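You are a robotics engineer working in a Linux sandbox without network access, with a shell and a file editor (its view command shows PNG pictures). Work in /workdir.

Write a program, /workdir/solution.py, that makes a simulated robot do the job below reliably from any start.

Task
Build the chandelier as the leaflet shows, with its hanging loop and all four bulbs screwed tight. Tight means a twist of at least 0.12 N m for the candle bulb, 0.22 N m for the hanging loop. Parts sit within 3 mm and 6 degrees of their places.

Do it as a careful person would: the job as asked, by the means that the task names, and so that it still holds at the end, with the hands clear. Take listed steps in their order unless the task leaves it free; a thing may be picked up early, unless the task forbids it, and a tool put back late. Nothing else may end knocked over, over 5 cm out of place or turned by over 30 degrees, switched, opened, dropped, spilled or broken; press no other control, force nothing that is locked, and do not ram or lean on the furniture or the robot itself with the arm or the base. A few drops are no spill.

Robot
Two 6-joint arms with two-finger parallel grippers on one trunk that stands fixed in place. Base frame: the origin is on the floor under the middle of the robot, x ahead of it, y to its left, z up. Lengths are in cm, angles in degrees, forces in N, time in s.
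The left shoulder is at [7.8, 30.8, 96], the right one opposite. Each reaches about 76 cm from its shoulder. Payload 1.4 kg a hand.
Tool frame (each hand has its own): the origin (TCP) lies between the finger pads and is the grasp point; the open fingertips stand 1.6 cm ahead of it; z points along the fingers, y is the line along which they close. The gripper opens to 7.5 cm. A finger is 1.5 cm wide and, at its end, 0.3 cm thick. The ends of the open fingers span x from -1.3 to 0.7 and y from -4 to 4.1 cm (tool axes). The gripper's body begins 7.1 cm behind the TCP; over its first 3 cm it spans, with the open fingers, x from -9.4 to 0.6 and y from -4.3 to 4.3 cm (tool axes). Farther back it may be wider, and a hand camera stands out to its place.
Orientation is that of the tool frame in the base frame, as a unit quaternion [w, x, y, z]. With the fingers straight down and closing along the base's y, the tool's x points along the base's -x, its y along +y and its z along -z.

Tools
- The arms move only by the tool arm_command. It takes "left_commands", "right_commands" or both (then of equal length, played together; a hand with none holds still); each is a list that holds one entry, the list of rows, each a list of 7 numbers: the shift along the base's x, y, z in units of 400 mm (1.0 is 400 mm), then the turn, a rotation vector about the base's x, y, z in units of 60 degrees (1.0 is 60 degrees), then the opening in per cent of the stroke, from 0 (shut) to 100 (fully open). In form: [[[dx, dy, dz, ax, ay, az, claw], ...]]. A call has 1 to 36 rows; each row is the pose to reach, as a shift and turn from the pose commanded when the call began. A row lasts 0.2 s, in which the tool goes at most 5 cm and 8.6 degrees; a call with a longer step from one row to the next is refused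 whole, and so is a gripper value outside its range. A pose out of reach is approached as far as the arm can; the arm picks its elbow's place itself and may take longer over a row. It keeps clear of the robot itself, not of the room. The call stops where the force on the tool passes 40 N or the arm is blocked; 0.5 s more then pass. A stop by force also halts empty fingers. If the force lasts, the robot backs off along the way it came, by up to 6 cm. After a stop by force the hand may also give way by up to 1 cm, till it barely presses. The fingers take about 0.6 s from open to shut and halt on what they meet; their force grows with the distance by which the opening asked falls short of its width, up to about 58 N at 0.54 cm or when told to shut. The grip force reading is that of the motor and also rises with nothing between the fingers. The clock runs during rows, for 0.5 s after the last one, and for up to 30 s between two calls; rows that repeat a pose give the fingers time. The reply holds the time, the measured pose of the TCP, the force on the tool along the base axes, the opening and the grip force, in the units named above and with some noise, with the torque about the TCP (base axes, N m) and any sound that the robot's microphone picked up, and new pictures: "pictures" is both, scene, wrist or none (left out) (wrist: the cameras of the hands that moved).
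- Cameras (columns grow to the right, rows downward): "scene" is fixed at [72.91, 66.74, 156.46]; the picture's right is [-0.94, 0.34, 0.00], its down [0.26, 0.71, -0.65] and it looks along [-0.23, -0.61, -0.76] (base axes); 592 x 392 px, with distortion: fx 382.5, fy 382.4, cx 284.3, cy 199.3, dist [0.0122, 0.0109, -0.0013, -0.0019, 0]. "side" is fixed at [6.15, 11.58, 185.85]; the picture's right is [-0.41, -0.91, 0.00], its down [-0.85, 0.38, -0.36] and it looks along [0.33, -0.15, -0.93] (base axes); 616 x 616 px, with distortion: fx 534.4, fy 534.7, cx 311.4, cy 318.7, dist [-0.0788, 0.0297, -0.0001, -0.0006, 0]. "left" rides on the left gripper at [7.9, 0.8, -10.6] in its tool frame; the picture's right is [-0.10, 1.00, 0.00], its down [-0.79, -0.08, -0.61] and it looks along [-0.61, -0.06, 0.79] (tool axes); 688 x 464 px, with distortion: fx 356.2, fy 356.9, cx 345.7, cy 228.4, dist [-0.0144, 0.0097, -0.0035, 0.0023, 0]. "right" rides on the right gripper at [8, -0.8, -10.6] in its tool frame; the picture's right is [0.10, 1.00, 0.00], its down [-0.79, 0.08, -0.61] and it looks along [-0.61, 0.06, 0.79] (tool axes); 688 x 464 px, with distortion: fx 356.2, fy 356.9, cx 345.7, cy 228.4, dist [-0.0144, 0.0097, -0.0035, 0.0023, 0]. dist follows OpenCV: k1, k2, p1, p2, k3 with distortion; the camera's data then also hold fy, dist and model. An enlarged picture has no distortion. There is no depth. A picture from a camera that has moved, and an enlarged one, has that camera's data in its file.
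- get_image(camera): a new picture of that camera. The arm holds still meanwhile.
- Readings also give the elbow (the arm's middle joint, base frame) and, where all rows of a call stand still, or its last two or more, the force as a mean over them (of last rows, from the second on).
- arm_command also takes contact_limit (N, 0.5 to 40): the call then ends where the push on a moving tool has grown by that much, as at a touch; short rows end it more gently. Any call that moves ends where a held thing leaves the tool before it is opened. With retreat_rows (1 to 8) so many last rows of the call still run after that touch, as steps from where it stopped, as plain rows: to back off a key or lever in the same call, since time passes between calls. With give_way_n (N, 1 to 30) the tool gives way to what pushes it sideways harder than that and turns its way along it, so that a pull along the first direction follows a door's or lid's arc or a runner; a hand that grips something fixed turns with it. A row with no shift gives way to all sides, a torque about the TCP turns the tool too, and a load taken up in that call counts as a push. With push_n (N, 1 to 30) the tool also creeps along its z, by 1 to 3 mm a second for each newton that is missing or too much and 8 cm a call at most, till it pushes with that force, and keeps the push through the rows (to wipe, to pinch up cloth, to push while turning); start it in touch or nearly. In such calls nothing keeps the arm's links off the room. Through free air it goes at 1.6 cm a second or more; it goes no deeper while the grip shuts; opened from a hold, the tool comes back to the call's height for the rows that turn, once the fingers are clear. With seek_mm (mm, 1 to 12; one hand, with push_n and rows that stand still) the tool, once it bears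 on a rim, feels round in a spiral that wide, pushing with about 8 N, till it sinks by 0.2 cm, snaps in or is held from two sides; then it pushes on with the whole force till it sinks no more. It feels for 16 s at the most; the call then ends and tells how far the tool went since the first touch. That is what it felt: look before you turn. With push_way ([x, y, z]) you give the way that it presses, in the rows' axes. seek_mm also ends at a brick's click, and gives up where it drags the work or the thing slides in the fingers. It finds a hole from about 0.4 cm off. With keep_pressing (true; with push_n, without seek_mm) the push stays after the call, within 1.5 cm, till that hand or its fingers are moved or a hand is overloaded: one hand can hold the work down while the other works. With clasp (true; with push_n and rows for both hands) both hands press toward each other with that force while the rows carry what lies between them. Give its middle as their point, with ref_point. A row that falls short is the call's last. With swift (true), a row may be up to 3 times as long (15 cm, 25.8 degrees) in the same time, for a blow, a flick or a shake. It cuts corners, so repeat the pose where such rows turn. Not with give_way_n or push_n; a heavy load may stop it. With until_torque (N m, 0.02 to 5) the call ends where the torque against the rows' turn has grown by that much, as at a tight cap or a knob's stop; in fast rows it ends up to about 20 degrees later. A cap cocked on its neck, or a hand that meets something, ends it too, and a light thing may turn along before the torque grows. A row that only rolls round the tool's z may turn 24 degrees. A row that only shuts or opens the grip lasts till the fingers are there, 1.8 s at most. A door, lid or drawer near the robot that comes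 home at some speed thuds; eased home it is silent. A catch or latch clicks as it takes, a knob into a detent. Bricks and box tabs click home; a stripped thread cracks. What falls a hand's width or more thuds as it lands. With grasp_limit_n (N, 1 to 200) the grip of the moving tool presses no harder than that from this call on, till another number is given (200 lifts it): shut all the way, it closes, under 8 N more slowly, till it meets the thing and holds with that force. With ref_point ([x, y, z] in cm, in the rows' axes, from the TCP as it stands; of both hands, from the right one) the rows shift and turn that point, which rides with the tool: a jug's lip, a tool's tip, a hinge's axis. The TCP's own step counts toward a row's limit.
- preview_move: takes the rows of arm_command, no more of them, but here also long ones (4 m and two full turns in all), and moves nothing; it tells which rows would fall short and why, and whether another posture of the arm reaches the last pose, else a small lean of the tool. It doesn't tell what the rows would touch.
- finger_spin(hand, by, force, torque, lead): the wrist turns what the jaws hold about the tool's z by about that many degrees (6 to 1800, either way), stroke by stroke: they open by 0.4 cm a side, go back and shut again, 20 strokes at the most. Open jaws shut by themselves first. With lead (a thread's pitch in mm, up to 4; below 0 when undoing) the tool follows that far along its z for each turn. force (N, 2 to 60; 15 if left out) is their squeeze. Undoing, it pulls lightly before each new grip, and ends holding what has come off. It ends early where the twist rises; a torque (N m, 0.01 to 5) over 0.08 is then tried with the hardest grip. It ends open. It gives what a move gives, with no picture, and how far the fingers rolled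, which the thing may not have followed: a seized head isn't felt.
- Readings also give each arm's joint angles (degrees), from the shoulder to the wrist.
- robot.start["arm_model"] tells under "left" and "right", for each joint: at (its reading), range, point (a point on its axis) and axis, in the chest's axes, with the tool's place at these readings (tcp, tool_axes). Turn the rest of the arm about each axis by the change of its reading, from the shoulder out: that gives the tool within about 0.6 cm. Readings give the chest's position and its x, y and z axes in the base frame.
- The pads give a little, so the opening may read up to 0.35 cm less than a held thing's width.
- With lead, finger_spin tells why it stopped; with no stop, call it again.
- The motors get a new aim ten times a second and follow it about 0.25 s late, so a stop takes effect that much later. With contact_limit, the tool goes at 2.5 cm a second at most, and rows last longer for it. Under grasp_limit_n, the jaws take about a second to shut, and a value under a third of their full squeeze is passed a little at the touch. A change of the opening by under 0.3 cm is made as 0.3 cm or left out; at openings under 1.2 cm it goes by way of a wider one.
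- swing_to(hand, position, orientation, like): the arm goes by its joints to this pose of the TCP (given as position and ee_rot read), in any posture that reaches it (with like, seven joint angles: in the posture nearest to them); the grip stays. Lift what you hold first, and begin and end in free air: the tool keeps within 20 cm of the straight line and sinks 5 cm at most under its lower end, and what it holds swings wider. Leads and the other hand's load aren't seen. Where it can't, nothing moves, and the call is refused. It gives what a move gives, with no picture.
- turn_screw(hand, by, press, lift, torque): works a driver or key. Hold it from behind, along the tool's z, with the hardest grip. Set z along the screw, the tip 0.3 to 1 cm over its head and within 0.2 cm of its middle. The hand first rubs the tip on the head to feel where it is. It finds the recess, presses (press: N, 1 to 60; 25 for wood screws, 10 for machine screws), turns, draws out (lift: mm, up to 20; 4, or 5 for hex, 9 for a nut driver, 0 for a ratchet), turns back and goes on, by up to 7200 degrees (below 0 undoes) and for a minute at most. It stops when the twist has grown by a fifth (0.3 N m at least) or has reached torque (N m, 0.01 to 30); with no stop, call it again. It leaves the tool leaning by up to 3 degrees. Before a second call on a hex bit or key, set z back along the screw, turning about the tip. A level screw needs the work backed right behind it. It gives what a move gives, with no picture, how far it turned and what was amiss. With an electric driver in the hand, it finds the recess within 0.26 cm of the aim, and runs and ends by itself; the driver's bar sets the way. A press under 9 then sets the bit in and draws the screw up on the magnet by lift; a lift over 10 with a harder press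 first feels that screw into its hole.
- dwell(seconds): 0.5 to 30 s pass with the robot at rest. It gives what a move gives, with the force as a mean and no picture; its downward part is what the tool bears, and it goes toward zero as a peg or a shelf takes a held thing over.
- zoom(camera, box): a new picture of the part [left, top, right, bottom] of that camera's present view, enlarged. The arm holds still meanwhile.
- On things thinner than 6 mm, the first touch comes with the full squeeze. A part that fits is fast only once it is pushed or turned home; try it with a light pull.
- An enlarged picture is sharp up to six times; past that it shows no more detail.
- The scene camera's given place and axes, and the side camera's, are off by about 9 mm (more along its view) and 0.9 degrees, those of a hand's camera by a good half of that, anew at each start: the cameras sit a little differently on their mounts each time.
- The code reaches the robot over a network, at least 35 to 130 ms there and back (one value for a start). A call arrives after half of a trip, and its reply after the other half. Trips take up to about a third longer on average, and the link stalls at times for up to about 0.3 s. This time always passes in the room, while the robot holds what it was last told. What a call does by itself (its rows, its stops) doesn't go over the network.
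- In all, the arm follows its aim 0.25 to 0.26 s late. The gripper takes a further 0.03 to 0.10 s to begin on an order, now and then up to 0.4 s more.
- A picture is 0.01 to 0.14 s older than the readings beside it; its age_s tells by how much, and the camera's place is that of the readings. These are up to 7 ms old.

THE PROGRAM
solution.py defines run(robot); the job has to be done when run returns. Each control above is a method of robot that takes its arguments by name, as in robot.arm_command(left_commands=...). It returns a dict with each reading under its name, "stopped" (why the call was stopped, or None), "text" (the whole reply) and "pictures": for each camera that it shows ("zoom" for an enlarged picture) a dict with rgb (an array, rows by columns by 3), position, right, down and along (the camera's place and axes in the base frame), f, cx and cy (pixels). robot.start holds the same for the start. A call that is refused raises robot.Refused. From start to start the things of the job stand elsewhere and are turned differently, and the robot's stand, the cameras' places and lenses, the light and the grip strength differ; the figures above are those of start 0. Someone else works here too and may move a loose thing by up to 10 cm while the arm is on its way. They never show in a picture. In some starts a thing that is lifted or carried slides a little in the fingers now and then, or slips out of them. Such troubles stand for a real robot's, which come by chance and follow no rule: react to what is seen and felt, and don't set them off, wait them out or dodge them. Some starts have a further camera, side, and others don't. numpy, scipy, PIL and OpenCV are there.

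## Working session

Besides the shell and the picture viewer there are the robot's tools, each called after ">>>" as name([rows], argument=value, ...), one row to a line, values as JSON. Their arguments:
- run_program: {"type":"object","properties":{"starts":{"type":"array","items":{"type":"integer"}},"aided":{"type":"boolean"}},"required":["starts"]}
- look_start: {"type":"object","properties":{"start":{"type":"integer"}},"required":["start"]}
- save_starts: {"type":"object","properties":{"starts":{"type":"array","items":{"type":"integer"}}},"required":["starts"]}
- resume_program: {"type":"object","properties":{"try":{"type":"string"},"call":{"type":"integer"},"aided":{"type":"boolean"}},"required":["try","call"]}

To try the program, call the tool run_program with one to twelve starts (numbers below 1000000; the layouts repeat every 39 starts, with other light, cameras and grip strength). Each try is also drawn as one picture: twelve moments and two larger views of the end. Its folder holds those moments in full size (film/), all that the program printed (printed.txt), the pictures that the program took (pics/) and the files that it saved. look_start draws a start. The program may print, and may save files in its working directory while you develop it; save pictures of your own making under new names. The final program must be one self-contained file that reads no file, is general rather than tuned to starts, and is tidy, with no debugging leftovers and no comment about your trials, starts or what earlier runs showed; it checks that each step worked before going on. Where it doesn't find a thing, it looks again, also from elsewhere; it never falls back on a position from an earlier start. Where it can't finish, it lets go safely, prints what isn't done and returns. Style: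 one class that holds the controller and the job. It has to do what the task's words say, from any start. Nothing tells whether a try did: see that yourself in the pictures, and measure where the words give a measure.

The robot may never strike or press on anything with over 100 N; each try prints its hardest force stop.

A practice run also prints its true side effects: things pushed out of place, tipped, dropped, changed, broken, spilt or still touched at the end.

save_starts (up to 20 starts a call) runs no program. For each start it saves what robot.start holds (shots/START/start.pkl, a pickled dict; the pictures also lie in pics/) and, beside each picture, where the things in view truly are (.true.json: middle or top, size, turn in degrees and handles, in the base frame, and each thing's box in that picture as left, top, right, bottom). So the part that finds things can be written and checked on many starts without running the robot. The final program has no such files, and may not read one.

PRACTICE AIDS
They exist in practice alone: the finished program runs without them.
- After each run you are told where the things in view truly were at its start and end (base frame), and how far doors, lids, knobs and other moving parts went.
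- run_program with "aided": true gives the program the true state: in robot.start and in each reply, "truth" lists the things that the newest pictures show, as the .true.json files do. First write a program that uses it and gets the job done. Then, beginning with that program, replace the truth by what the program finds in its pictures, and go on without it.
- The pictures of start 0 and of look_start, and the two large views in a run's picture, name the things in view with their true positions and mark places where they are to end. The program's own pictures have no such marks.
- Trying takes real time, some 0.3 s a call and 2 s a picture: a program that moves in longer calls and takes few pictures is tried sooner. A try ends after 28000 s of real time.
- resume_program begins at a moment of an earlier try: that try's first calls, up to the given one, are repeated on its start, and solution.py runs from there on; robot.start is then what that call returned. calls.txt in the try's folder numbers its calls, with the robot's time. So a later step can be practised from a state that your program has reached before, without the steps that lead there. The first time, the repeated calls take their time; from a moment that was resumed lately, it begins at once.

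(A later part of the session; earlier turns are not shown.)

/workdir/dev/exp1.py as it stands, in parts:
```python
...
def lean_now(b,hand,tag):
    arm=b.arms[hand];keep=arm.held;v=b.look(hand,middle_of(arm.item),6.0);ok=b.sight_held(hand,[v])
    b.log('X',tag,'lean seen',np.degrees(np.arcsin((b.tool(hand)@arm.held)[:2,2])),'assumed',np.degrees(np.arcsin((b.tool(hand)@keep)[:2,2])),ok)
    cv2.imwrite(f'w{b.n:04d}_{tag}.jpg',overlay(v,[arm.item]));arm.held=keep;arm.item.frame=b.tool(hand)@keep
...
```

>>> run_program(starts=[31,70,109,148,187,226,26,65,104,143,182,221], aided=true)

```text
start 31: the program ran to its end; ended at 406 s after 208 calls; force stops 0; side effects: none; picture: runs/033_start31/film.png
truly, at the start (base frame, cm): chandelier hub middle [45.6, -0.8, 83.2], turned 136.0 degrees; chandelier arm middle [28.5, 25.9, 80.7], turned 90.0 degrees; candle cup middle [50.9, 42.1, 74.8], turned 150.0 degrees; candle sleeve middle [56.8, -28.0, 76.6], turned -137.0 degrees; chandelier arm middle [33.7, 25.9, 80.7], turned 90.0 degrees; candle cup middle [42.7, 51.9, 74.8], turned -14.0 degrees; candle sleeve middle [35.5, 14.2, 76.6], turned -107.0 degrees; chandelier arm middle [38.9, 25.9, 80.7], turned 90.0 degrees; candle cup middle [34.3, 41.2, 74.8], turned 140.0 degrees; candle sleeve middle [61.8, -33.8, 76.6], turned 73.0 degrees; chandelier arm middle [44.1, 25.9, 80.7], turned 90.0 degrees; candle cup middle [59.5, 31.1, 74.8], turned -58.0 degrees; candle sleeve middle [34.6, -11.1, 76.6], turned -39.0 degrees; hub cover middle [51.0, -17.5, 75.5], turned 90.0 degrees; oak column middle [52.5, 11.6, 77.9], turned 93.0 degrees; brass collar middle [57.4, -7.3, 74.8], turned 41.0 degrees
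truly, at the end (base frame, cm): chandelier hub middle [33.5, 1.4, 83.2], turned 134.0 degrees; chandelier arm middle [28.5, 25.9, 80.7], turned 90.0 degrees; candle cup middle [50.9, 42.1, 74.8], turned 150.0 degrees; candle sleeve middle [56.8, -28.0, 76.6], turned -137.0 degrees; chandelier arm middle [39.3, 6.8, 80.1], turned 43.0 degrees; candle cup middle [42.7, 51.9, 74.8], turned -14.0 degrees; candle sleeve middle [35.5, 14.2, 76.6], turned -107.0 degrees; chandelier arm middle [39.0, -4.3, 80.1], turned -46.0 degrees; candle cup middle [34.3, 41.2, 74.8], turned 140.0 degrees; candle sleeve middle [61.8, -33.8, 76.6], turned 73.0 degrees; chandelier arm middle [27.9, 6.9, 80.1], turned 136.0 degrees; candle cup middle [59.5, 31.1, 74.8], turned -58.0 degrees; candle sleeve middle [34.6, -11.1, 76.6], turned -39.0 degrees; hub cover middle [51.0, -17.5, 75.5], turned 90.0 degrees; oak column middle [52.5, 11.6, 77.9], turned 93.0 degrees; brass collar middle [57.4, -7.3, 74.8], turned 41.0 degrees
calls 208 cpu 66 MB 362 seated 6

start 70: the program ran to its end; ended at 382 s after 201 calls; force stops 1, the hardest at 40 N; side effects: none; picture: runs/033_start70/film.png
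truly, at the start (base frame, cm): chandelier hub middle [45.6, -0.8, 83.2], turned 136.0 degrees; chandelier arm middle [28.5, 25.9, 80.7], turned 90.0 degrees; candle cup middle [50.9, 42.1, 74.8], turned 150.0 degrees; candle sleeve middle [56.8, -28.0, 76.6], turned -137.0 degrees; chandelier arm middle [33.7, 25.9, 80.7], turned 90.0 degrees; candle cup middle [42.7, 51.9, 74.8], turned -14.0 degrees; candle sleeve middle [35.5, 14.2, 76.6], turned -107.0 degrees; chandelier arm middle [38.9, 25.9, 80.7], turned 90.0 degrees; candle cup middle [34.3, 41.2, 74.8], turned 140.0 degrees; candle sleeve middle [61.8, -33.8, 76.6], turned 73.0 degrees; chandelier arm middle [44.1, 25.9, 80.7], turned 90.0 degrees; candle cup middle [59.5, 31.1, 74.8], turned -58.0 degrees; candle sleeve middle [34.6, -11.1, 76.6], turned -39.0 degrees; hub cover middle [51.0, -17.5, 75.5], turned 90.0 degrees; oak column middle [52.5, 11.6, 77.9], turned 93.0 degrees; brass collar middle [57.4, -7.3, 74.8], turned 41.0 degrees
truly, at the end (base frame, cm): chandelier hub middle [33.4, 1.3, 83.2], turned 135.0 degrees; chandelier arm middle [28.5, 25.9, 80.7], turned 90.0 degrees; candle cup middle [50.9, 42.1, 74.8], turned 150.0 degrees; candle sleeve middle [56.8, -28.0, 76.6], turned -137.0 degrees; chandelier arm middle [27.8, 6.8, 80.1], turned 136.0 degrees; candle cup middle [42.7, 51.9, 74.8], turned -14.0 degrees; candle sleeve middle [35.5, 14.2, 76.6], turned -107.0 degrees; chandelier arm middle [39.2, 6.7, 80.1], turned 43.0 degrees; candle cup middle [34.3, 41.2, 74.8], turned 140.0 degrees; candle sleeve middle [61.8, -33.8, 76.6], turned 73.0 degrees; chandelier arm middle [39.0, -4.4, 80.1], turned -46.0 degrees; candle cup middle [59.5, 31.1, 74.8], turned -58.0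 degrees; candle sleeve middle [34.6, -11.1, 76.6], turned -39.0 degrees; hub cover middle [51.0, -17.5, 75.5], turned 90.0 degrees; oak column middle [52.5, 11.6, 77.9], turned 93.0 degrees; brass collar middle [57.4, -7.3, 74.8], turned 41.0 degrees
calls 201 cpu 67 MB 362 seated 6

start 109: the program ran to its end; ended at 460 s after 241 calls; force stops 0; side effects: none; picture: runs/033_start109/film.png
truly, at the start (base frame, cm): chandelier hub middle [45.6, -0.8, 83.2], turned 136.0 degrees; chandelier arm middle [28.5, 25.9, 80.7], turned 90.0 degrees; candle cup middle [50.9, 42.1, 74.8], turned 150.0 degrees; candle sleeve middle [56.8, -28.0, 76.6], turned -137.0 degrees; chandelier arm middle [33.7, 25.9, 80.7], turned 90.0 degrees; candle cup middle [42.7, 51.9, 74.8], turned -14.0 degrees; candle sleeve middle [35.5, 14.2, 76.6], turned -107.0 degrees; chandelier arm middle [38.9, 25.9, 80.7], turned 90.0 degrees; candle cup middle [34.3, 41.2, 74.8], turned 140.0 degrees; candle sleeve middle [61.8, -33.8, 76.6], turned 73.0 degrees; chandelier arm middle [44.1, 25.9, 80.7], turned 90.0 degrees; candle cup middle [59.5, 31.1, 74.8], turned -58.0 degrees; candle sleeve middle [34.6, -11.1, 76.6], turned -39.0 degrees; hub cover middle [51.0, -17.5, 75.5], turned 90.0 degrees; oak column middle [52.5, 11.6, 77.9], turned 93.0 degrees; brass collar middle [57.4, -7.3, 74.8], turned 41.0 degrees
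truly, at the end (base frame, cm): chandelier hub middle [33.4, 1.7, 83.2], turned 134.0 degrees; chandelier arm middle [28.5, 25.9, 80.7], turned 90.0 degrees; candle cup middle [50.9, 42.1, 74.8], turned 150.0 degrees; candle sleeve middle [56.8, -28.0, 76.6], turned -137.0 degrees; chandelier arm middle [39.0, 7.3, 80.1], turned 45.0 degrees; candle cup middle [42.7, 51.9, 74.8], turned -14.0 degrees; candle sleeve middle [35.5, 14.2, 76.6], turned -107.0 degrees; chandelier arm middle [38.9, -4.0, 80.1], turned -46.0 degrees; candle cup middle [34.3, 41.2, 74.8], turned 140.0 degrees; candle sleeve middle [61.8, -33.8, 76.6], turned 73.0 degrees; chandelier arm middle [27.9, 7.3, 80.1], turned 134.0 degrees; candle cup middle [59.5, 31.1, 74.8], turned -58.0 degrees; candle sleeve middle [34.6, -11.1, 76.6], turned -39.0 degrees; hub cover middle [51.0, -17.5, 75.5], turned 90.0 degrees; oak column middle [52.5, 11.6, 77.9], turned 93.0 degrees; brass collar middle [57.4, -7.3, 74.8], turned 41.0 degrees
calls 241 cpu 74 MB 362 seated 6

start 148: the program ran to its end; ended at 396 s after 204 calls; force stops 0; side effects: none; picture: runs/033_start148/film.png
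truly, at the start (base frame, cm): chandelier hub middle [45.6, -0.8, 83.2], turned 136.0 degrees; chandelier arm middle [28.5, 25.9, 80.7], turned 90.0 degrees; candle cup middle [50.9, 42.1, 74.8], turned 150.0 degrees; candle sleeve middle [56.8, -28.0, 76.6], turned -137.0 degrees; chandelier arm middle [33.7, 25.9, 80.7], turned 90.0 degrees; candle cup middle [42.7, 51.9, 74.8], turned -14.0 degrees; candle sleeve middle [35.5, 14.2, 76.6], turned -107.0 degrees; chandelier arm middle [38.9, 25.9, 80.7], turned 90.0 degrees; candle cup middle [34.3, 41.2, 74.8], turned 140.0 degrees; candle sleeve middle [61.8, -33.8, 76.6], turned 73.0 degrees; chandelier arm middle [44.1, 25.9, 80.7], turned 90.0 degrees; candle cup middle [59.5, 31.1, 74.8], turned -58.0 degrees; candle sleeve middle [34.6, -11.1, 76.6], turned -39.0 degrees; hub cover middle [51.0, -17.5, 75.5], turned 90.0 degrees; oak column middle [52.5, 11.6, 77.9], turned 93.0 degrees; brass collar middle [57.4, -7.3, 74.8], turned 41.0 degrees
truly, at the end (base frame, cm): chandelier hub middle [33.5, 1.4, 83.2], turned 133.0 degrees; chandelier arm middle [28.5, 25.9, 80.7], turned 90.0 degrees; candle cup middle [50.9, 42.1, 74.8], turned 150.0 degrees; candle sleeve middle [56.8, -28.0, 76.6], turned -137.0 degrees; chandelier arm middle [28.0, 7.1, 80.1], turned 135.0 degrees; candle cup middle [42.7, 51.9, 74.8], turned -14.0 degrees; candle sleeve middle [35.5, 14.2, 76.6], turned -107.0 degrees; chandelier arm middle [39.4, 6.7, 80.1], turned 41.0 degrees; candle cup middle [34.3, 41.2, 74.8], turned 140.0 degrees; candle sleeve middle [61.8, -33.8, 76.6], turned 73.0 degrees; chandelier arm middle [38.9, -4.4, 80.1], turned -48.0 degrees; candle cup middle [59.5, 31.1, 74.8], turned -58.0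 degrees; candle sleeve middle [34.6, -11.1, 76.6], turned -39.0 degrees; hub cover middle [51.0, -17.5, 75.5], turned 90.0 degrees; oak column middle [52.5, 11.6, 77.9], turned 93.0 degrees; brass collar middle [57.4, -7.3, 74.8], turned 41.0 degrees
calls 204 cpu 67 MB 363 seated 6

start 187: the program ran to its end; ended at 528 s after 254 calls; force stops 0; side effects: none; picture: runs/033_start187/film.png
truly, at the start (base frame, cm): chandelier hub middle [45.6, -0.8, 83.2], turned 136.0 degrees; chandelier arm middle [28.5, 25.9, 80.7], turned 90.0 degrees; candle cup middle [50.9, 42.1, 74.8], turned 150.0 degrees; candle sleeve middle [56.8, -28.0, 76.6], turned -137.0 degrees; chandelier arm middle [33.7, 25.9, 80.7], turned 90.0 degrees; candle cup middle [42.7, 51.9, 74.8], turned -14.0 degrees; candle sleeve middle [35.5, 14.2, 76.6], turned -107.0 degrees; chandelier arm middle [38.9, 25.9, 80.7], turned 90.0 degrees; candle cup middle [34.3, 41.2, 74.8], turned 140.0 degrees; candle sleeve middle [61.8, -33.8, 76.6], turned 73.0 degrees; chandelier arm middle [44.1, 25.9, 80.7], turned 90.0 degrees; candle cup middle [59.5, 31.1, 74.8], turned -58.0 degrees; candle sleeve middle [34.6, -11.1, 76.6], turned -39.0 degrees; hub cover middle [51.0, -17.5, 75.5], turned 90.0 degrees; oak column middle [52.5, 11.6, 77.9], turned 93.0 degrees; brass collar middle [57.4, -7.3, 74.8], turned 41.0 degrees
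truly, at the end (base frame, cm): chandelier hub middle [33.8, 1.4, 83.2], turned 134.0 degrees; chandelier arm middle [39.3, -4.3, 80.1], turned -46.0 degrees; candle cup middle [50.9, 42.1, 74.8], turned 150.0 degrees; candle sleeve middle [56.8, -28.0, 76.6], turned -137.0 degrees; chandelier arm middle [28.1, 7.2, 80.3], turned 135.0 degrees; candle cup middle [42.7, 51.9, 74.8], turned -14.0 degrees; candle sleeve middle [35.5, 14.2, 76.6], turned -107.0 degrees; chandelier arm middle [39.5, 6.8, 80.1], turned 43.0 degrees; candle cup middle [34.3, 41.2, 74.8], turned 140.0 degrees; candle sleeve middle [61.8, -33.8, 76.6], turned 73.0 degrees; chandelier arm middle [49.0, 25.2, 76.3], turned 91.0 degrees; candle cup middle [59.5, 31.1, 74.8], turned -58.0 degrees; candle sleeve middle [34.6, -11.1, 76.6], turned -39.0 degrees; hub cover middle [51.0, -17.5, 75.5], turned 90.0 degrees; oak column middle [52.5, 11.6, 77.9], turned 93.0 degrees; brass collar middle [57.4, -7.3, 74.8], turned 41.0 degrees
Setback: the left arm was stopped: stopped in row 5 (left hand): the held thing left the tool; the commanded pose is now the measured one.
calls 254 cpu 105 MB 363 seated 6

start 226: the program ran to its end; ended at 414 s after 218 calls; force stops 0; side effects: none; picture: runs/033_start226/film.png
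truly, at the start (base frame, cm): chandelier hub middle [45.6, -0.8, 83.2], turned 136.0 degrees; chandelier arm middle [28.5, 25.9, 80.7], turned 90.0 degrees; candle cup middle [50.9, 42.1, 74.8], turned 150.0 degrees; candle sleeve middle [56.8, -28.0, 76.6], turned -137.0 degrees; chandelier arm middle [33.7, 25.9, 80.7], turned 90.0 degrees; candle cup middle [42.7, 51.9, 74.8], turned -14.0 degrees; candle sleeve middle [35.5, 14.2, 76.6], turned -107.0 degrees; chandelier arm middle [38.9, 25.9, 80.7], turned 90.0 degrees; candle cup middle [34.3, 41.2, 74.8], turned 140.0 degrees; candle sleeve middle [61.8, -33.8, 76.6], turned 73.0 degrees; chandelier arm middle [44.1, 25.9, 80.7], turned 90.0 degrees; candle cup middle [59.5, 31.1, 74.8], turned -58.0 degrees; candle sleeve middle [34.6, -11.1, 76.6], turned -39.0 degrees; hub cover middle [51.0, -17.5, 75.5], turned 90.0 degrees; oak column middle [52.5, 11.6, 77.9], turned 93.0 degrees; brass collar middle [57.4, -7.3, 74.8], turned 41.0 degrees
truly, at the end (base frame, cm): chandelier hub middle [33.5, 1.5, 83.2], turned 134.0 degrees; chandelier arm middle [28.5, 25.9, 80.7], turned 90.0 degrees; candle cup middle [50.9, 42.1, 74.8], turned 150.0 degrees; candle sleeve middle [56.8, -28.0, 76.6], turned -137.0 degrees; chandelier arm middle [39.1, 7.1, 80.1], turned 45.0 degrees; candle cup middle [42.7, 51.9, 74.8], turned -14.0 degrees; candle sleeve middle [35.5, 14.2, 76.6], turned -107.0 degrees; chandelier arm middle [39.1, -4.1, 80.1], turned -45.0 degrees; candle cup middle [34.3, 41.2, 74.8], turned 140.0 degrees; candle sleeve middle [61.8, -33.8, 76.6], turned 73.0 degrees; chandelier arm middle [27.8, 7.1, 80.1], turned 136.0 degrees; candle cup middle [59.5, 31.1, 74.8], turned -58.0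 degrees; candle sleeve middle [34.6, -11.1, 76.6], turned -39.0 degrees; hub cover middle [51.0, -17.5, 75.5], turned 90.0 degrees; oak column middle [52.5, 11.6, 77.9], turned 93.0 degrees; brass collar middle [57.4, -7.3, 74.8], turned 41.0 degrees
calls 218 cpu 73 MB 363 seated 6

start 26: the program ran to its end; ended at 462 s after 221 calls; force stops 0; side effects: none; picture: runs/033_start26/film.png
truly, at the start (base frame, cm): chandelier hub middle [52.0, 2.3, 83.2], turned -37.0 degrees; chandelier arm middle [33.5, 20.9, 80.7], turned 90.0 degrees; candle cup middle [52.1, 33.3, 74.8], turned 176.0 degrees; candle sleeve middle [31.3, -15.9, 76.6], turned -165.0 degrees; chandelier arm middle [38.7, 20.9, 80.7], turned 90.0 degrees; candle cup middle [46.3, 51.1, 74.8], turned 176.0 degrees; candle sleeve middle [62.7, -9.0, 76.6], turned 22.0 degrees; chandelier arm middle [43.9, 20.9, 80.7], turned 90.0 degrees; candle cup middle [54.3, 45.4, 74.8], turned 150.0 degrees; candle sleeve middle [66.2, -25.3, 76.6], turned -80.0 degrees; chandelier arm middle [49.1, 20.9, 80.7], turned 90.0 degrees; candle cup middle [67.7, 13.4, 74.8], turned 103.0 degrees; candle sleeve middle [46.4, -39.8, 76.6], turned 56.0 degrees; hub cover middle [37.5, -43.5, 75.5], turned -93.0 degrees; oak column middle [43.9, -19.5, 77.9], turned 127.0 degrees; brass collar middle [49.1, -46.2, 74.8], turned -152.0 degrees
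truly, at the end (base frame, cm): chandelier hub middle [37.9, -0.1, 83.2], turned -41.0 degrees; chandelier arm middle [33.5, 20.9, 80.7], turned 90.0 degrees; candle cup middle [52.1, 33.3, 74.8], turned 176.0 degrees; candle sleeve middle [31.3, -15.9, 76.6], turned -165.0 degrees; chandelier arm middle [43.2, 5.8, 80.1], turned 48.0 degrees; candle cup middle [46.3, 51.1, 74.8], turned 176.0 degrees; candle sleeve middle [62.7, -9.0, 76.6], turned 22.0 degrees; chandelier arm middle [43.8, -5.3, 80.1], turned -41.0 degrees; candle cup middle [54.3, 45.4, 74.8], turned 150.0 degrees; candle sleeve middle [66.2, -25.3, 76.6], turned -80.0 degrees; chandelier arm middle [31.9, 5.0, 80.1], turned 141.0 degrees; candle cup middle [67.7, 13.4, 74.8], turned 103.0 degrees; candle sleeve middle [46.4, -39.8, 76.6], turned 56.0 degrees; hub cover middle [37.5, -43.5, 75.5], turned -93.0 degrees; oak column middle [43.9, -19.5, 77.9], turned 127.0 degrees; brass collar middle [49.1, -46.2, 74.8], turned -152.0 degrees
calls 221 cpu 90 MB 364 seated 6

start 65: the program ran to its end; ended at 457 s after 228 calls; force stops 0; side effects: none; picture: runs/033_start65/film.png
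truly, at the start (base frame, cm): chandelier hub middle [52.0, 2.3, 83.2], turned -37.0 degrees; chandelier arm middle [33.5, 20.9, 80.7], turned 90.0 degrees; candle cup middle [52.1, 33.3, 74.8], turned 176.0 degrees; candle sleeve middle [31.3, -15.9, 76.6], turned -165.0 degrees; chandelier arm middle [38.7, 20.9, 80.7], turned 90.0 degrees; candle cup middle [46.3, 51.1, 74.8], turned 176.0 degrees; candle sleeve middle [62.7, -9.0, 76.6], turned 22.0 degrees; chandelier arm middle [43.9, 20.9, 80.7], turned 90.0 degrees; candle cup middle [54.3, 45.4, 74.8], turned 150.0 degrees; candle sleeve middle [66.2, -25.3, 76.6], turned -80.0 degrees; chandelier arm middle [49.1, 20.9, 80.7], turned 90.0 degrees; candle cup middle [67.7, 13.4, 74.8], turned 103.0 degrees; candle sleeve middle [46.4, -39.8, 76.6], turned 56.0 degrees; hub cover middle [37.5, -43.5, 75.5], turned -93.0 degrees; oak column middle [43.9, -19.5, 77.9], turned 127.0 degrees; brass collar middle [49.1, -46.2, 74.8], turned -152.0 degrees
truly, at the end (base frame, cm): chandelier hub middle [37.8, 0.0, 83.2], turned -45.0 degrees; chandelier arm middle [33.5, 20.9, 80.7], turned 90.0 degrees; candle cup middle [52.1, 33.3, 74.8], turned 176.0 degrees; candle sleeve middle [31.3, -15.9, 76.6], turned -165.0 degrees; chandelier arm middle [43.4, 5.5, 80.1], turned 45.0 degrees; candle cup middle [46.3, 51.1, 74.8], turned 176.0 degrees; candle sleeve middle [62.7, -9.0, 76.6], turned 22.0 degrees; chandelier arm middle [43.3, -5.7, 80.1], turned -47.0 degrees; candle cup middle [54.3, 45.4, 74.8], turned 150.0 degrees; candle sleeve middle [66.2, -25.3, 76.6], turned -80.0 degrees; chandelier arm middle [32.1, 5.5, 80.1], turned 136.0 degrees; candle cup middle [67.7, 13.4, 74.8], turned 103.0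 degrees; candle sleeve middle [46.4, -39.8, 76.6], turned 56.0 degrees; hub cover middle [37.5, -43.5, 75.5], turned -93.0 degrees; oak column middle [43.9, -19.5, 77.9], turned 127.0 degrees; brass collar middle [49.1, -46.2, 74.8], turned -152.0 degrees
calls 228 cpu 81 MB 363 seated 6

start 104: the program ran to its end; ended at 474 s after 228 calls; force stops 0; side effects: none; picture: runs/033_start104/film.png
truly, at the start (base frame, cm): chandelier hub middle [52.0, 2.3, 83.2], turned -37.0 degrees; chandelier arm middle [33.5, 20.9, 80.7], turned 90.0 degrees; candle cup middle [52.1, 33.3, 74.8], turned 176.0 degrees; candle sleeve middle [31.3, -15.9, 76.6], turned -165.0 degrees; chandelier arm middle [38.7, 20.9, 80.7], turned 90.0 degrees; candle cup middle [46.3, 51.1, 74.8], turned 176.0 degrees; candle sleeve middle [62.7, -9.0, 76.6], turned 22.0 degrees; chandelier arm middle [43.9, 20.9, 80.7], turned 90.0 degrees; candle cup middle [54.3, 45.4, 74.8], turned 150.0 degrees; candle sleeve middle [66.2, -25.3, 76.6], turned -80.0 degrees; chandelier arm middle [49.1, 20.9, 80.7], turned 90.0 degrees; candle cup middle [67.7, 13.4, 74.8], turned 103.0 degrees; candle sleeve middle [46.4, -39.8, 76.6], turned 56.0 degrees; hub cover middle [37.5, -43.5, 75.5], turned -93.0 degrees; oak column middle [43.9, -19.5, 77.9], turned 127.0 degrees; brass collar middle [49.1, -46.2, 74.8], turned -152.0 degrees
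truly, at the end (base frame, cm): chandelier hub middle [37.7, -0.4, 83.2], turned -43.0 degrees; chandelier arm middle [33.5, 20.9, 80.7], turned 90.0 degrees; candle cup middle [52.1, 33.3, 74.8], turned 176.0 degrees; candle sleeve middle [31.3, -15.9, 76.6], turned -165.0 degrees; chandelier arm middle [43.2, 5.3, 80.1], turned 45.0 degrees; candle cup middle [46.3, 51.1, 74.8], turned 176.0 degrees; candle sleeve middle [62.7, -9.0, 76.6], turned 22.0 degrees; chandelier arm middle [43.4, -5.9, 80.1], turned -45.0 degrees; candle cup middle [54.3, 45.4, 74.8], turned 150.0 degrees; candle sleeve middle [66.2, -25.3, 76.6], turned -80.0 degrees; chandelier arm middle [32.0, 5.1, 80.1], turned 136.0 degrees; candle cup middle [67.7, 13.4, 74.8], turned 103.0 degrees; candle sleeve middle [46.4, -39.8, 76.6], turned 56.0 degrees; hub cover middle [37.5, -43.5, 75.5], turned -93.0 degrees; oak column middle [43.9, -19.5, 77.9], turned 127.0 degrees; brass collar middle [49.1, -46.2, 74.8], turned -152.0 degrees
calls 228 cpu 91 MB 363 seated 6

start 143: the program ran to its end; ended at 470 s after 226 calls; force stops 0; side effects: lamp bulb2 is still touched; picture: runs/033_start143/film.png
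truly, at the start (base frame, cm): chandelier hub middle [52.0, 2.3, 83.2], turned -37.0 degrees; chandelier arm middle [33.5, 20.9, 80.7], turned 90.0 degrees; candle cup middle [52.1, 33.3, 74.8], turned 176.0 degrees; candle sleeve middle [31.3, -15.9, 76.6], turned -165.0 degrees; chandelier arm middle [38.7, 20.9, 80.7], turned 90.0 degrees; candle cup middle [46.3, 51.1, 74.8], turned 176.0 degrees; candle sleeve middle [62.7, -9.0, 76.6], turned 22.0 degrees; chandelier arm middle [43.9, 20.9, 80.7], turned 90.0 degrees; candle cup middle [54.3, 45.4, 74.8], turned 150.0 degrees; candle sleeve middle [66.2, -25.3, 76.6], turned -80.0 degrees; chandelier arm middle [49.1, 20.9, 80.7], turned 90.0 degrees; candle cup middle [67.7, 13.4, 74.8], turned 103.0 degrees; candle sleeve middle [46.4, -39.8, 76.6], turned 56.0 degrees; hub cover middle [37.5, -43.5, 75.5], turned -93.0 degrees; oak column middle [43.9, -19.5, 77.9], turned 127.0 degrees; brass collar middle [49.1, -46.2, 74.8], turned -152.0 degrees
truly, at the end (base frame, cm): chandelier hub middle [43.8, -1.1, 83.2], turned -45.0 degrees; chandelier arm middle [38.2, 4.6, 80.1], turned 135.0 degrees; candle cup middle [52.1, 33.3, 74.8], turned 176.0 degrees; candle sleeve middle [31.3, -15.9, 76.6], turned -165.0 degrees; chandelier arm middle [49.4, 4.4, 80.1], turned 44.0 degrees; candle cup middle [46.3, 51.1, 74.8], turned 176.0 degrees; candle sleeve middle [62.7, -9.0, 76.6], turned 22.0 degrees; chandelier arm middle [38.1, -6.7, 80.1], turned -135.0 degrees; candle cup middle [54.3, 45.4, 74.8], turned 150.0 degrees; candle sleeve middle [66.2, -25.3, 76.6], turned -80.0 degrees; chandelier arm middle [49.1, 20.9, 80.7], turned 90.0 degrees; candle cup middle [67.7, 13.4, 74.8], turned 103.0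 degrees; candle sleeve middle [46.4, -39.8, 76.6], turned 56.0 degrees; hub cover middle [37.5, -43.5, 75.5], turned -93.0 degrees; oak column middle [43.9, -19.5, 77.9], turned 127.0 degrees; brass collar middle [49.1, -46.2, 74.8], turned -152.0 degrees
Setback: the hub is not where it was.
calls 226 cpu 100 MB 390 seated 3

start 182: the program ran to its end; ended at 492 s after 239 calls; force stops 0; side effects: none; picture: runs/033_start182/film.png
truly, at the start (base frame, cm): chandelier hub middle [52.0, 2.3, 83.2], turned -37.0 degrees; chandelier arm middle [33.5, 20.9, 80.7], turned 90.0 degrees; candle cup middle [52.1, 33.3, 74.8], turned 176.0 degrees; candle sleeve middle [31.3, -15.9, 76.6], turned -165.0 degrees; chandelier arm middle [38.7, 20.9, 80.7], turned 90.0 degrees; candle cup middle [46.3, 51.1, 74.8], turned 176.0 degrees; candle sleeve middle [62.7, -9.0, 76.6], turned 22.0 degrees; chandelier arm middle [43.9, 20.9, 80.7], turned 90.0 degrees; candle cup middle [54.3, 45.4, 74.8], turned 150.0 degrees; candle sleeve middle [66.2, -25.3, 76.6], turned -80.0 degrees; chandelier arm middle [49.1, 20.9, 80.7], turned 90.0 degrees; candle cup middle [67.7, 13.4, 74.8], turned 103.0 degrees; candle sleeve middle [46.4, -39.8, 76.6], turned 56.0 degrees; hub cover middle [37.5, -43.5, 75.5], turned -93.0 degrees; oak column middle [43.9, -19.5, 77.9], turned 127.0 degrees; brass collar middle [49.1, -46.2, 74.8], turned -152.0 degrees
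truly, at the end (base frame, cm): chandelier hub middle [38.1, 0.1, 83.2], turned -44.0 degrees; chandelier arm middle [33.5, 20.9, 80.7], turned 90.0 degrees; candle cup middle [52.1, 33.3, 74.8], turned 176.0 degrees; candle sleeve middle [31.3, -15.9, 76.6], turned -165.0 degrees; chandelier arm middle [43.6, 5.8, 80.1], turned 46.0 degrees; candle cup middle [46.3, 51.1, 74.8], turned 176.0 degrees; candle sleeve middle [62.7, -9.0, 76.6], turned 22.0 degrees; chandelier arm middle [43.8, -5.4, 80.1], turned -45.0 degrees; candle cup middle [54.3, 45.4, 74.8], turned 150.0 degrees; candle sleeve middle [66.2, -25.3, 76.6], turned -80.0 degrees; chandelier arm middle [32.4, 5.5, 80.1], turned 137.0 degrees; candle cup middle [67.7, 13.4, 74.8], turned 103.0 degrees; candle sleeve middle [46.4, -39.8, 76.6], turned 56.0 degrees; hub cover middle [37.5, -43.5, 75.5], turned -93.0 degrees; oak column middle [43.9, -19.5, 77.9], turned 127.0 degrees; brass collar middle [49.1, -46.2, 74.8], turned -152.0 degrees
calls 239 cpu 83 MB 364 seated 6

start 221: the program ran to its end; ended at 457 s after 226 calls; force stops 0; side effects: none; picture: runs/033_start221/film.png
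truly, at the start (base frame, cm): chandelier hub middle [52.0, 2.3, 83.2], turned -37.0 degrees; chandelier arm middle [33.5, 20.9, 80.7], turned 90.0 degrees; candle cup middle [52.1, 33.3, 74.8], turned 176.0 degrees; candle sleeve middle [31.3, -15.9, 76.6], turned -165.0 degrees; chandelier arm middle [38.7, 20.9, 80.7], turned 90.0 degrees; candle cup middle [46.3, 51.1, 74.8], turned 176.0 degrees; candle sleeve middle [62.7, -9.0, 76.6], turned 22.0 degrees; chandelier arm middle [43.9, 20.9, 80.7], turned 90.0 degrees; candle cup middle [54.3, 45.4, 74.8], turned 150.0 degrees; candle sleeve middle [66.2, -25.3, 76.6], turned -80.0 degrees; chandelier arm middle [49.1, 20.9, 80.7], turned 90.0 degrees; candle cup middle [67.7, 13.4, 74.8], turned 103.0 degrees; candle sleeve middle [46.4, -39.8, 76.6], turned 56.0 degrees; hub cover middle [37.5, -43.5, 75.5], turned -93.0 degrees; oak column middle [43.9, -19.5, 77.9], turned 127.0 degrees; brass collar middle [49.1, -46.2, 74.8], turned -152.0 degrees
truly, at the end (base frame, cm): chandelier hub middle [37.9, -0.4, 83.2], turned -42.0 degrees; chandelier arm middle [33.5, 20.9, 80.7], turned 90.0 degrees; candle cup middle [52.1, 33.3, 74.8], turned 176.0 degrees; candle sleeve middle [31.3, -15.9, 76.6], turned -165.0 degrees; chandelier arm middle [43.4, 5.3, 80.1], turned 45.0 degrees; candle cup middle [46.3, 51.1, 74.8], turned 176.0 degrees; candle sleeve middle [62.7, -9.0, 76.6], turned 22.0 degrees; chandelier arm middle [43.7, -5.8, 80.1], turned -44.0 degrees; candle cup middle [54.3, 45.4, 74.8], turned 150.0 degrees; candle sleeve middle [66.2, -25.3, 76.6], turned -80.0 degrees; chandelier arm middle [32.2, 5.0, 80.1], turned 136.0 degrees; candle cup middle [67.7, 13.4, 74.8], turned 103.0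 degrees; candle sleeve middle [46.4, -39.8, 76.6], turned 56.0 degrees; hub cover middle [37.5, -43.5, 75.5], turned -93.0 degrees; oak column middle [43.9, -19.5, 77.9], turned 127.0 degrees; brass collar middle [49.1, -46.2, 74.8], turned -152.0 degrees
calls 226 cpu 82 MB 363 seated 6
```

```bash
cd /workdir/runs; for r in 033_start*; do echo "== ${r#033_}"; grep -e ' X ' -e 'heard' $r/log.txt | sed -E 's/ +/ /g; s/\[ /[/g; s/ \]/]/g; s/([ [-])0\./\1./g; s/^ ?([0-9]+) [0-9.]+ X/\1/; s/ \[[^]]*\] \[[^]]*\]$//; s/lean seen/seen/; s/ True$//; s/ tip / /; s/assumed/as/' | cut -c1-70 | sed -E 's/^[0-9]+ //' | tr '\n' '|' | sed -E 's/(released [^|]*)\|/\1\n/g'; echo; done
```

```text
== start104
4 in [. . -.65] lean .3|in seen [.35 -.17] as [.17 .32]|4 leant [.48 .06 -.4] lean 5.4|leant seen [.09 1.65] as [.03 5.36]|4 released .8111109268165961
0 in [. . -.19] lean .4|in seen [-.05 -.76] as [-.34 .35]|0 pull plain [.23 .09 .07] lean .3|0 down [.31 .11 -.28] lean .6|stop twist30|0 twist30 [.31 .11 -.28] lean .6|0 pull turned [.19 .01 .03] lean .5|0 down [.09 . -.26] lean 1.0|0 released -.13704193166752532
3 in [. . -.63] lean .5|in seen [-.25 -1.07] as [-.29 .47]|3 push [-.26 .26 -.63] lean .1|push seen [-.26 -.61] as [-.43 .1]|3 push2 [-.89 .37 -.52] lean .2|push2 seen [-.11 -1.72] as [-.33 .19]|3 back [.05 .18 -.61] lean .5|back seen [.01 -.5] as [-.01 .49]|3 released None

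== start109
3 in [. . -.59] lean -.4|in seen [-.12 -.8] as [.48 -.27]|3 push [-.15 .15 -.59] lean -.2|push seen [-.4 .49] as [.36 -.17]|3 push2 [-.86 .25 -.6] lean -.5|push2 seen [.54 -2.69] as [.71 -.38]|3 back [-.1 .13 -.52] lean -.2|back seen [.51 -1.36] as [.99 .04]|3 released .8523852407523691
5 in [. . -.51] lean -.1|in seen [.97 -1.31] as [.35 .08]|5 leant [.71 .21 -.38] lean 7.6|leant seen [-1.2 .98] as [-3.76 6.62]|5 released .9659362933241482
2 in [. . -.66] lean -.5|in seen [-.43 -1.02] as [-.47 -.55]|2 push [.47 -.34 -.64] lean -.8|push seen [-.11 .52] as [.05 -.79]|2 push2 [1.13 -.2 -.65] lean -.5|push2 seen [.03 3.3] as [.21 -.49]|2 back [.31 -.07 -.5] lean -1.2|back seen [-.7 .52] as [-.77 -1.26]|2 released .9135130275968493

== start143
setback the seat of the candle bulb is not where it was|setback the seat of the candle bulb is not where it was|setback the seat of the candle bulb is not where it was|
== start148
1 in [. . -.48] lean .5|in seen [.14 -1.02] as [-.24 .41]|1 twist12 [.3 .05 -.46] lean .3|1 pull turned [.19 . -.32] lean .3|1 down [.16 .02 -.5] lean .4|stop twist25|1 twist25 [.16 .02 -.5] lean .4|1 pull turned [.22 .04 -.26] lean .5|1 down [-.04 -.01 -.51] lean .3|1 released .790956973254751
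3 in [. . -.41] lean 1.2|in seen [.18 -.38] as [-.73 .99]|3 push [-.15 -.02 -.42] lean 1.3|push seen [.07 -.29] as [-.75 1.05]|3 push2 [-.8 -.07 -.35] lean .3|push2 seen [.38 -1.43] as [-.57 .08]|3 back [-.09 . -.35] lean 1.4|back seen [.1 -.26] as [-.84 1.1]|3 released 1.02212195909118
0 in [. . -.66] lean .0|in seen [-.43 -1.17] as [-.35 .02]|0 pull plain [-.03 .15 -.47] lean .3|0 down [.19 .2 -.66] lean -.2|0 twist30 [.21 .33 -.64] lean -.3|0 pull turned [-.01 .2 -.48] lean .0|0 down [.09 .49 -.64] lean -.1|0 released .914875537393101

== start182
0 in [. . -.63] lean .4|in seen [-.1 -.73] as [-.24 .42]|0 pull plain [.24 .03 -.11] lean .3|0 down [.18 .12 -.65] lean .5|stop twist30|0 twist30 [.18 .12 -.65] lean .5|0 pull turned [.17 -.1 .09] lean .7|0 down [.19 -.01 -.63] lean .3|0 released .5041640059373833
2 in [. . -.28] lean -1.6|in seen [4.22 -.33] as [.13 -1.63]|2 push [.21 -.06 -.26] lean -2.1|push seen [-.28 1.44] as [.28 -2.17]|2 push2 [.77 -.07 -.24] lean -1.8|push2 seen [-.23 2.06] as [.55 -1.71]|2 back [-.02 -.09 -.26] lean -1.4|back seen [-.67 .95] as [-.31 -1.54]|2 released 1.051012986243677
5 in [. . -.68] lean -1.1|in seen [-.79 .14] as [-.05 -1.07]|5 leant [-.23 -.5 -.58] lean 8.1|leant seen [.59 2.55] as [-.23 8.14]|5 released None

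== start187
5 in [. . -.38] lean .5|in seen [.07 -1.15] as [-.33 .44]|5 leant [.47 -.08 .05] lean 8.6|leant seen [-.7 2.04] as [-2.12 8.37]|5 released 1.0702344542391984
1 in [. . -.53] lean .2|in seen [.31 -.34] as [-.07 .17]|1 twist12 [.45 .21 -.44] lean -.3|1 pull turned [.24 .1 -.05] lean -.4|1 down [.18 .04 -.51] lean .1|stop twist25|1 twist25 [.18 .04 -.51] lean .1|1 pull turned [.21 .03 -.08] lean .1|1 down [.24 .06 -.51] lean .0|1 released .9706947368005956
4 in [. . -.7] lean .2|in seen [-.39 -1.03] as [-.18 .21]|4 leant [.45 .31 -.61] lean 5.6|leant seen [-3.97 -34.24] as [-.29 5.56]|4 released None

== start221
4 in [. . -.59] lean .6|in seen [.33 -1.06] as [.08 .6]|4 leant [.82 .16 -.31] lean 5.3|leant seen [.05 2.13] as [-.22 5.3]|4 released .7828976165488513
0 in [. . -.34] lean .5|in seen [-.09 .42] as [-.17 .51]|0 pull plain [. -.05 .45] lean .5|0 down [.11 .04 -.42] lean .7|stop twist30|0 twist30 [.11 .04 -.42] lean .7|0 pull turned [.1 -.1 -.28] lean .6|0 down [-.01 .01 -.34] lean .7|0 released None
3 in [. . -.63] lean .2|in seen [-.08 -1.1] as [-.43 .2]|3 push [-.39 .45 -.63] lean .2|push seen [-.53 .18] as [-.65 .19]|3 push2 [-.96 .42 -.52] lean -.3|push2 seen [-.03 -2.13] as [-.49 -.34]|3 back [-.04 .21 -.63] lean .2|back seen [.06 -.63] as [-.19 .17]|3 released .8375588187231102

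== start226
3 in [. . -.38] lean .9|in seen [-3.01 -4.28] as [-.17 .87]|3 push [-.09 .19 -.41] lean .8|push seen [-3.33 -4.34] as [-.29 .7]|3 push2 [-.71 .22 -.4] lean .6|push2 seen [.87 -2.97] as [-.1 .62]|3 back [-.13 .1 -.33] lean .9|back seen [1.07 -2.27] as [.29 1.03]|3 released .8959718226506226
5 in [. . -.53] lean .8|in seen [-.16 -.2] as [-.47 .67]|5 leant [.42 .17 -.36] lean 10.4|leant seen [-1.41 .98] as [-5.85 8.61]|5 released .7335248768946201
2 in [. . -.67] lean .1|in seen [-.06 -1.21] as [-.04 .13]|2 push [.64 .16 -.65] lean .2|push seen [.16 .13] as [.32 .19]|2 push2 [1.16 .04 -.62] lean .4|push2 seen [.57 1.88] as [.58 .38]|2 back [.39 .24 -.58] lean -.3|back seen [-.72 -.23] as [-.67 -.35]|2 released .8900028234973547

== start26
2 in [. . -.6] lean -.0|in seen [.38 .11] as [.28 .]|2 push [.81 .01 -.55] lean -.4|push seen [.82 .5] as [.71 -.4]|2 push2 [1.06 -.09 -.45] lean -.1|push2 seen [.86 1.32] as [.73 -.08]|2 back [.47 -.12 -.55] lean -.4|back seen [.49 .28] as [.34 -.4]|2 released .9250658216643899
4 in [. . -.49] lean -1.4|in seen [.6 .25] as [.43 -1.3]|stop leant|4 leant [-.26 -.12 -.49] lean -1.4|leant seen [.57 .17] as [.43 -1.3]|4 released 1.1227816723613557
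1 in [. . -.62] lean .2|in seen [-.23 -1.16] as [.14 .19]|1 twist12 [.32 .25 -.6] lean -.3|1 pull turned [.07 .12 -.47] lean .3|1 down [.09 .17 -.61] lean -.1|1 twist25 [.18 .24 -.57] lean -.7|1 pull turned [.13 .25 -.39] lean -.4|1 down [.17 .25 -.61] lean -.4|1 released None

== start31
1 in [. . -.37] lean -.4|in seen [-2.54 3.35] as [-.3 -.53]|1 twist12 [.18 .22 -.41] lean -.9|1 pull turned [.2 .2 -.03] lean -.8|1 down [.15 .19 -.43] lean -.6|stop twist25|1 twist25 [.15 .19 -.43] lean -.6|1 pull turned [.13 .12 .04] lean -.5|1 down [.13 .1 -.45] lean -.4|1 released .9601801873853191
3 in [. . -.48] lean .1|in seen [.2 -.75] as [-.19 -.04]|3 push [-.23 .03 -.49] lean -.6|push seen [.9 -1.45] as [.36 -.52]|3 push2 [-.52 -.02 -.41] lean -.7|push2 seen [.89 -2.04] as [.15 -.78]|3 back [-.05 .02 -.4] lean .6|back seen [.32 -.85] as [-.51 .44]|3 released 1.1071819842200483
0 in [. . -.65] lean .2|in seen [. -.68] as [.01 .19]|0 pull plain [-.03 .16 -.46] lean .8|0 down [.14 .39 -.6] lean .2|0 twist30 [.07 .32 -.59] lean .2|0 pull turned [-.26 .3 -.41] lean .9|0 down [-.03 .48 -.64] lean -.0|0 released .8939855372049834

== start65
0 in [. . -.53] lean .3|in seen [.17 -.93] as [.2 .31]|0 pull plain [.17 .05 -.05] lean .2|0 down [.25 .28 -.52] lean .5|stop twist30|0 twist30 [.25 .28 -.52] lean .5|0 pull turned [.18 .19 -.38] lean .7|0 down [-. .14 -.51] lean .8|0 released .26904116469670214
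2 in [. . -.26] lean 1.4|in seen [-.64 -.09] as [-.84 1.23]|2 push [.96 .32 -.28] lean 1.4|push seen [-1.01 1.02] as [-.98 1.16]|2 push2 [1.03 .25 -.27] lean 1.6|push2 seen [-1.11 1.47] as [-1.01 1.36]|2 back [.57 .2 -.26] lean 1.4|back seen [-1.22 1.02] as [-1.16 1.1]|2 released None
5 in [. . -.64] lean .2|in seen [-.18 .11] as [-.16 .2]|5 leant [.14 .17 -.5] lean 9.7|leant seen [.49 2.29] as [-.43 9.68]|5 released None

== start70
5 in [. . -.5] lean .1|in seen [.07 .47] as [.16 .15]|5 leant [.28 -.07 -.05] lean 8.5|leant seen [-.42 2.26] as [-1.07 8.42]|5 released 1.0727290959835187
1 in [. . -.47] lean -.7|in seen [.34 -.5] as [.52 -.51]|1 twist12 [.37 .13 -.38] lean -.8|1 pull turned [.17 .05 -.05] lean -.8|1 down [.13 .04 -.47] lean -.3|stop twist25|1 twist25 [.13 .04 -.47] lean -.3|1 pull turned [.11 .02 -.12] lean -.2|1 down [.06 .02 -.45] lean .1|1 released 1.0466222759579864
4 in [. . -.63] lean .2|in seen [-.13 -.9] as [-.17 .18]|4 leant [.23 .26 -.56] lean 5.6|leant seen [-.23 1.24] as [-.39 5.61]|4 released None
```

```bash
cd /workdir; ls; ls src dev; wc -l src/*; ls runs | tail -30
```

```text
dev
pics
runs
shots
solution.py
src
src_025
src_026
src_027
src_030
src_031
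src_old
start0
dev:
CAL.pkl
P.json
P2.json
__pycache__
base.py
bl.sh
bs.py
build.py
cal1.pkl
cal1.py
cal1b.pkl
cal2.py
cal3.py
cal4.py
col1.py
d1.py
e1.py
e10.py
e11.py
e12.py
e13.py
e14.py
e2.py
e3.py
e4.py
e5.py
e6.py
e7.py
e8.py
e9.py
ease.py
ed.py
exp1.py
fl.sh
fr1.py
h1.py
h2.py
h3.py
hb.py
hb2.py
k1.py
k2.py
kin0.py
lag1.py
lag10.py
lag2.py
lag3.py
lag4.py
lag5.py
lag6.py
lag7.py
lag8.py
lag9.py
lg.sh
lib.py
m1.png
m1.py
m2.png
m2.py
m3.py
meas1.pkl
meas1.py
mock.py
mont.py
plot.py
rp.py
rs.sh
s1.py
sd1.py
shapes0.py
sk.py
st.py
survey.pkl
sv.py
sw.py
t1.py
t10.py
t11.py
t2.py
t3.py
t4.py
t5.py
t6.py
t7.py
t8.py
t9.py
tail.py
tq.py
truth.py
tz.py
v1.py
v2.py
v3.py
v4.py
vis.py
x1.py

src:
a_geom.py
b_shape.py
c_see.py
d_arm.py
e_parts.py
f_map.py
g_room.py
h_control.py
i_look.py
j_plan.py
k_skills.py
l_job.py
    85 src/a_geom.py
   189 src/b_shape.py
   215 src/c_see.py
   127 src/d_arm.py
   180 src/e_parts.py
   277 src/f_map.py
   131 src/g_room.py
   179 src/h_control.py
   271 src/i_look.py
   254 src/j_plan.py
   307 src/k_skills.py
   157 src/l_job.py
  2372 total
030_start26
030_start27
030_start28
030_start29
030_start30
030_start31
032_start32
032_start33
032_start34
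032_start35
032_start36
032_start37
032_start38
032_start61
032_start62
032_start65
032_start67
032_start70
033_start104
033_start109
033_start143
033_start148
033_start182
033_start187
033_start221
033_start226
033_start26
033_start31
033_start65
033_start70
```

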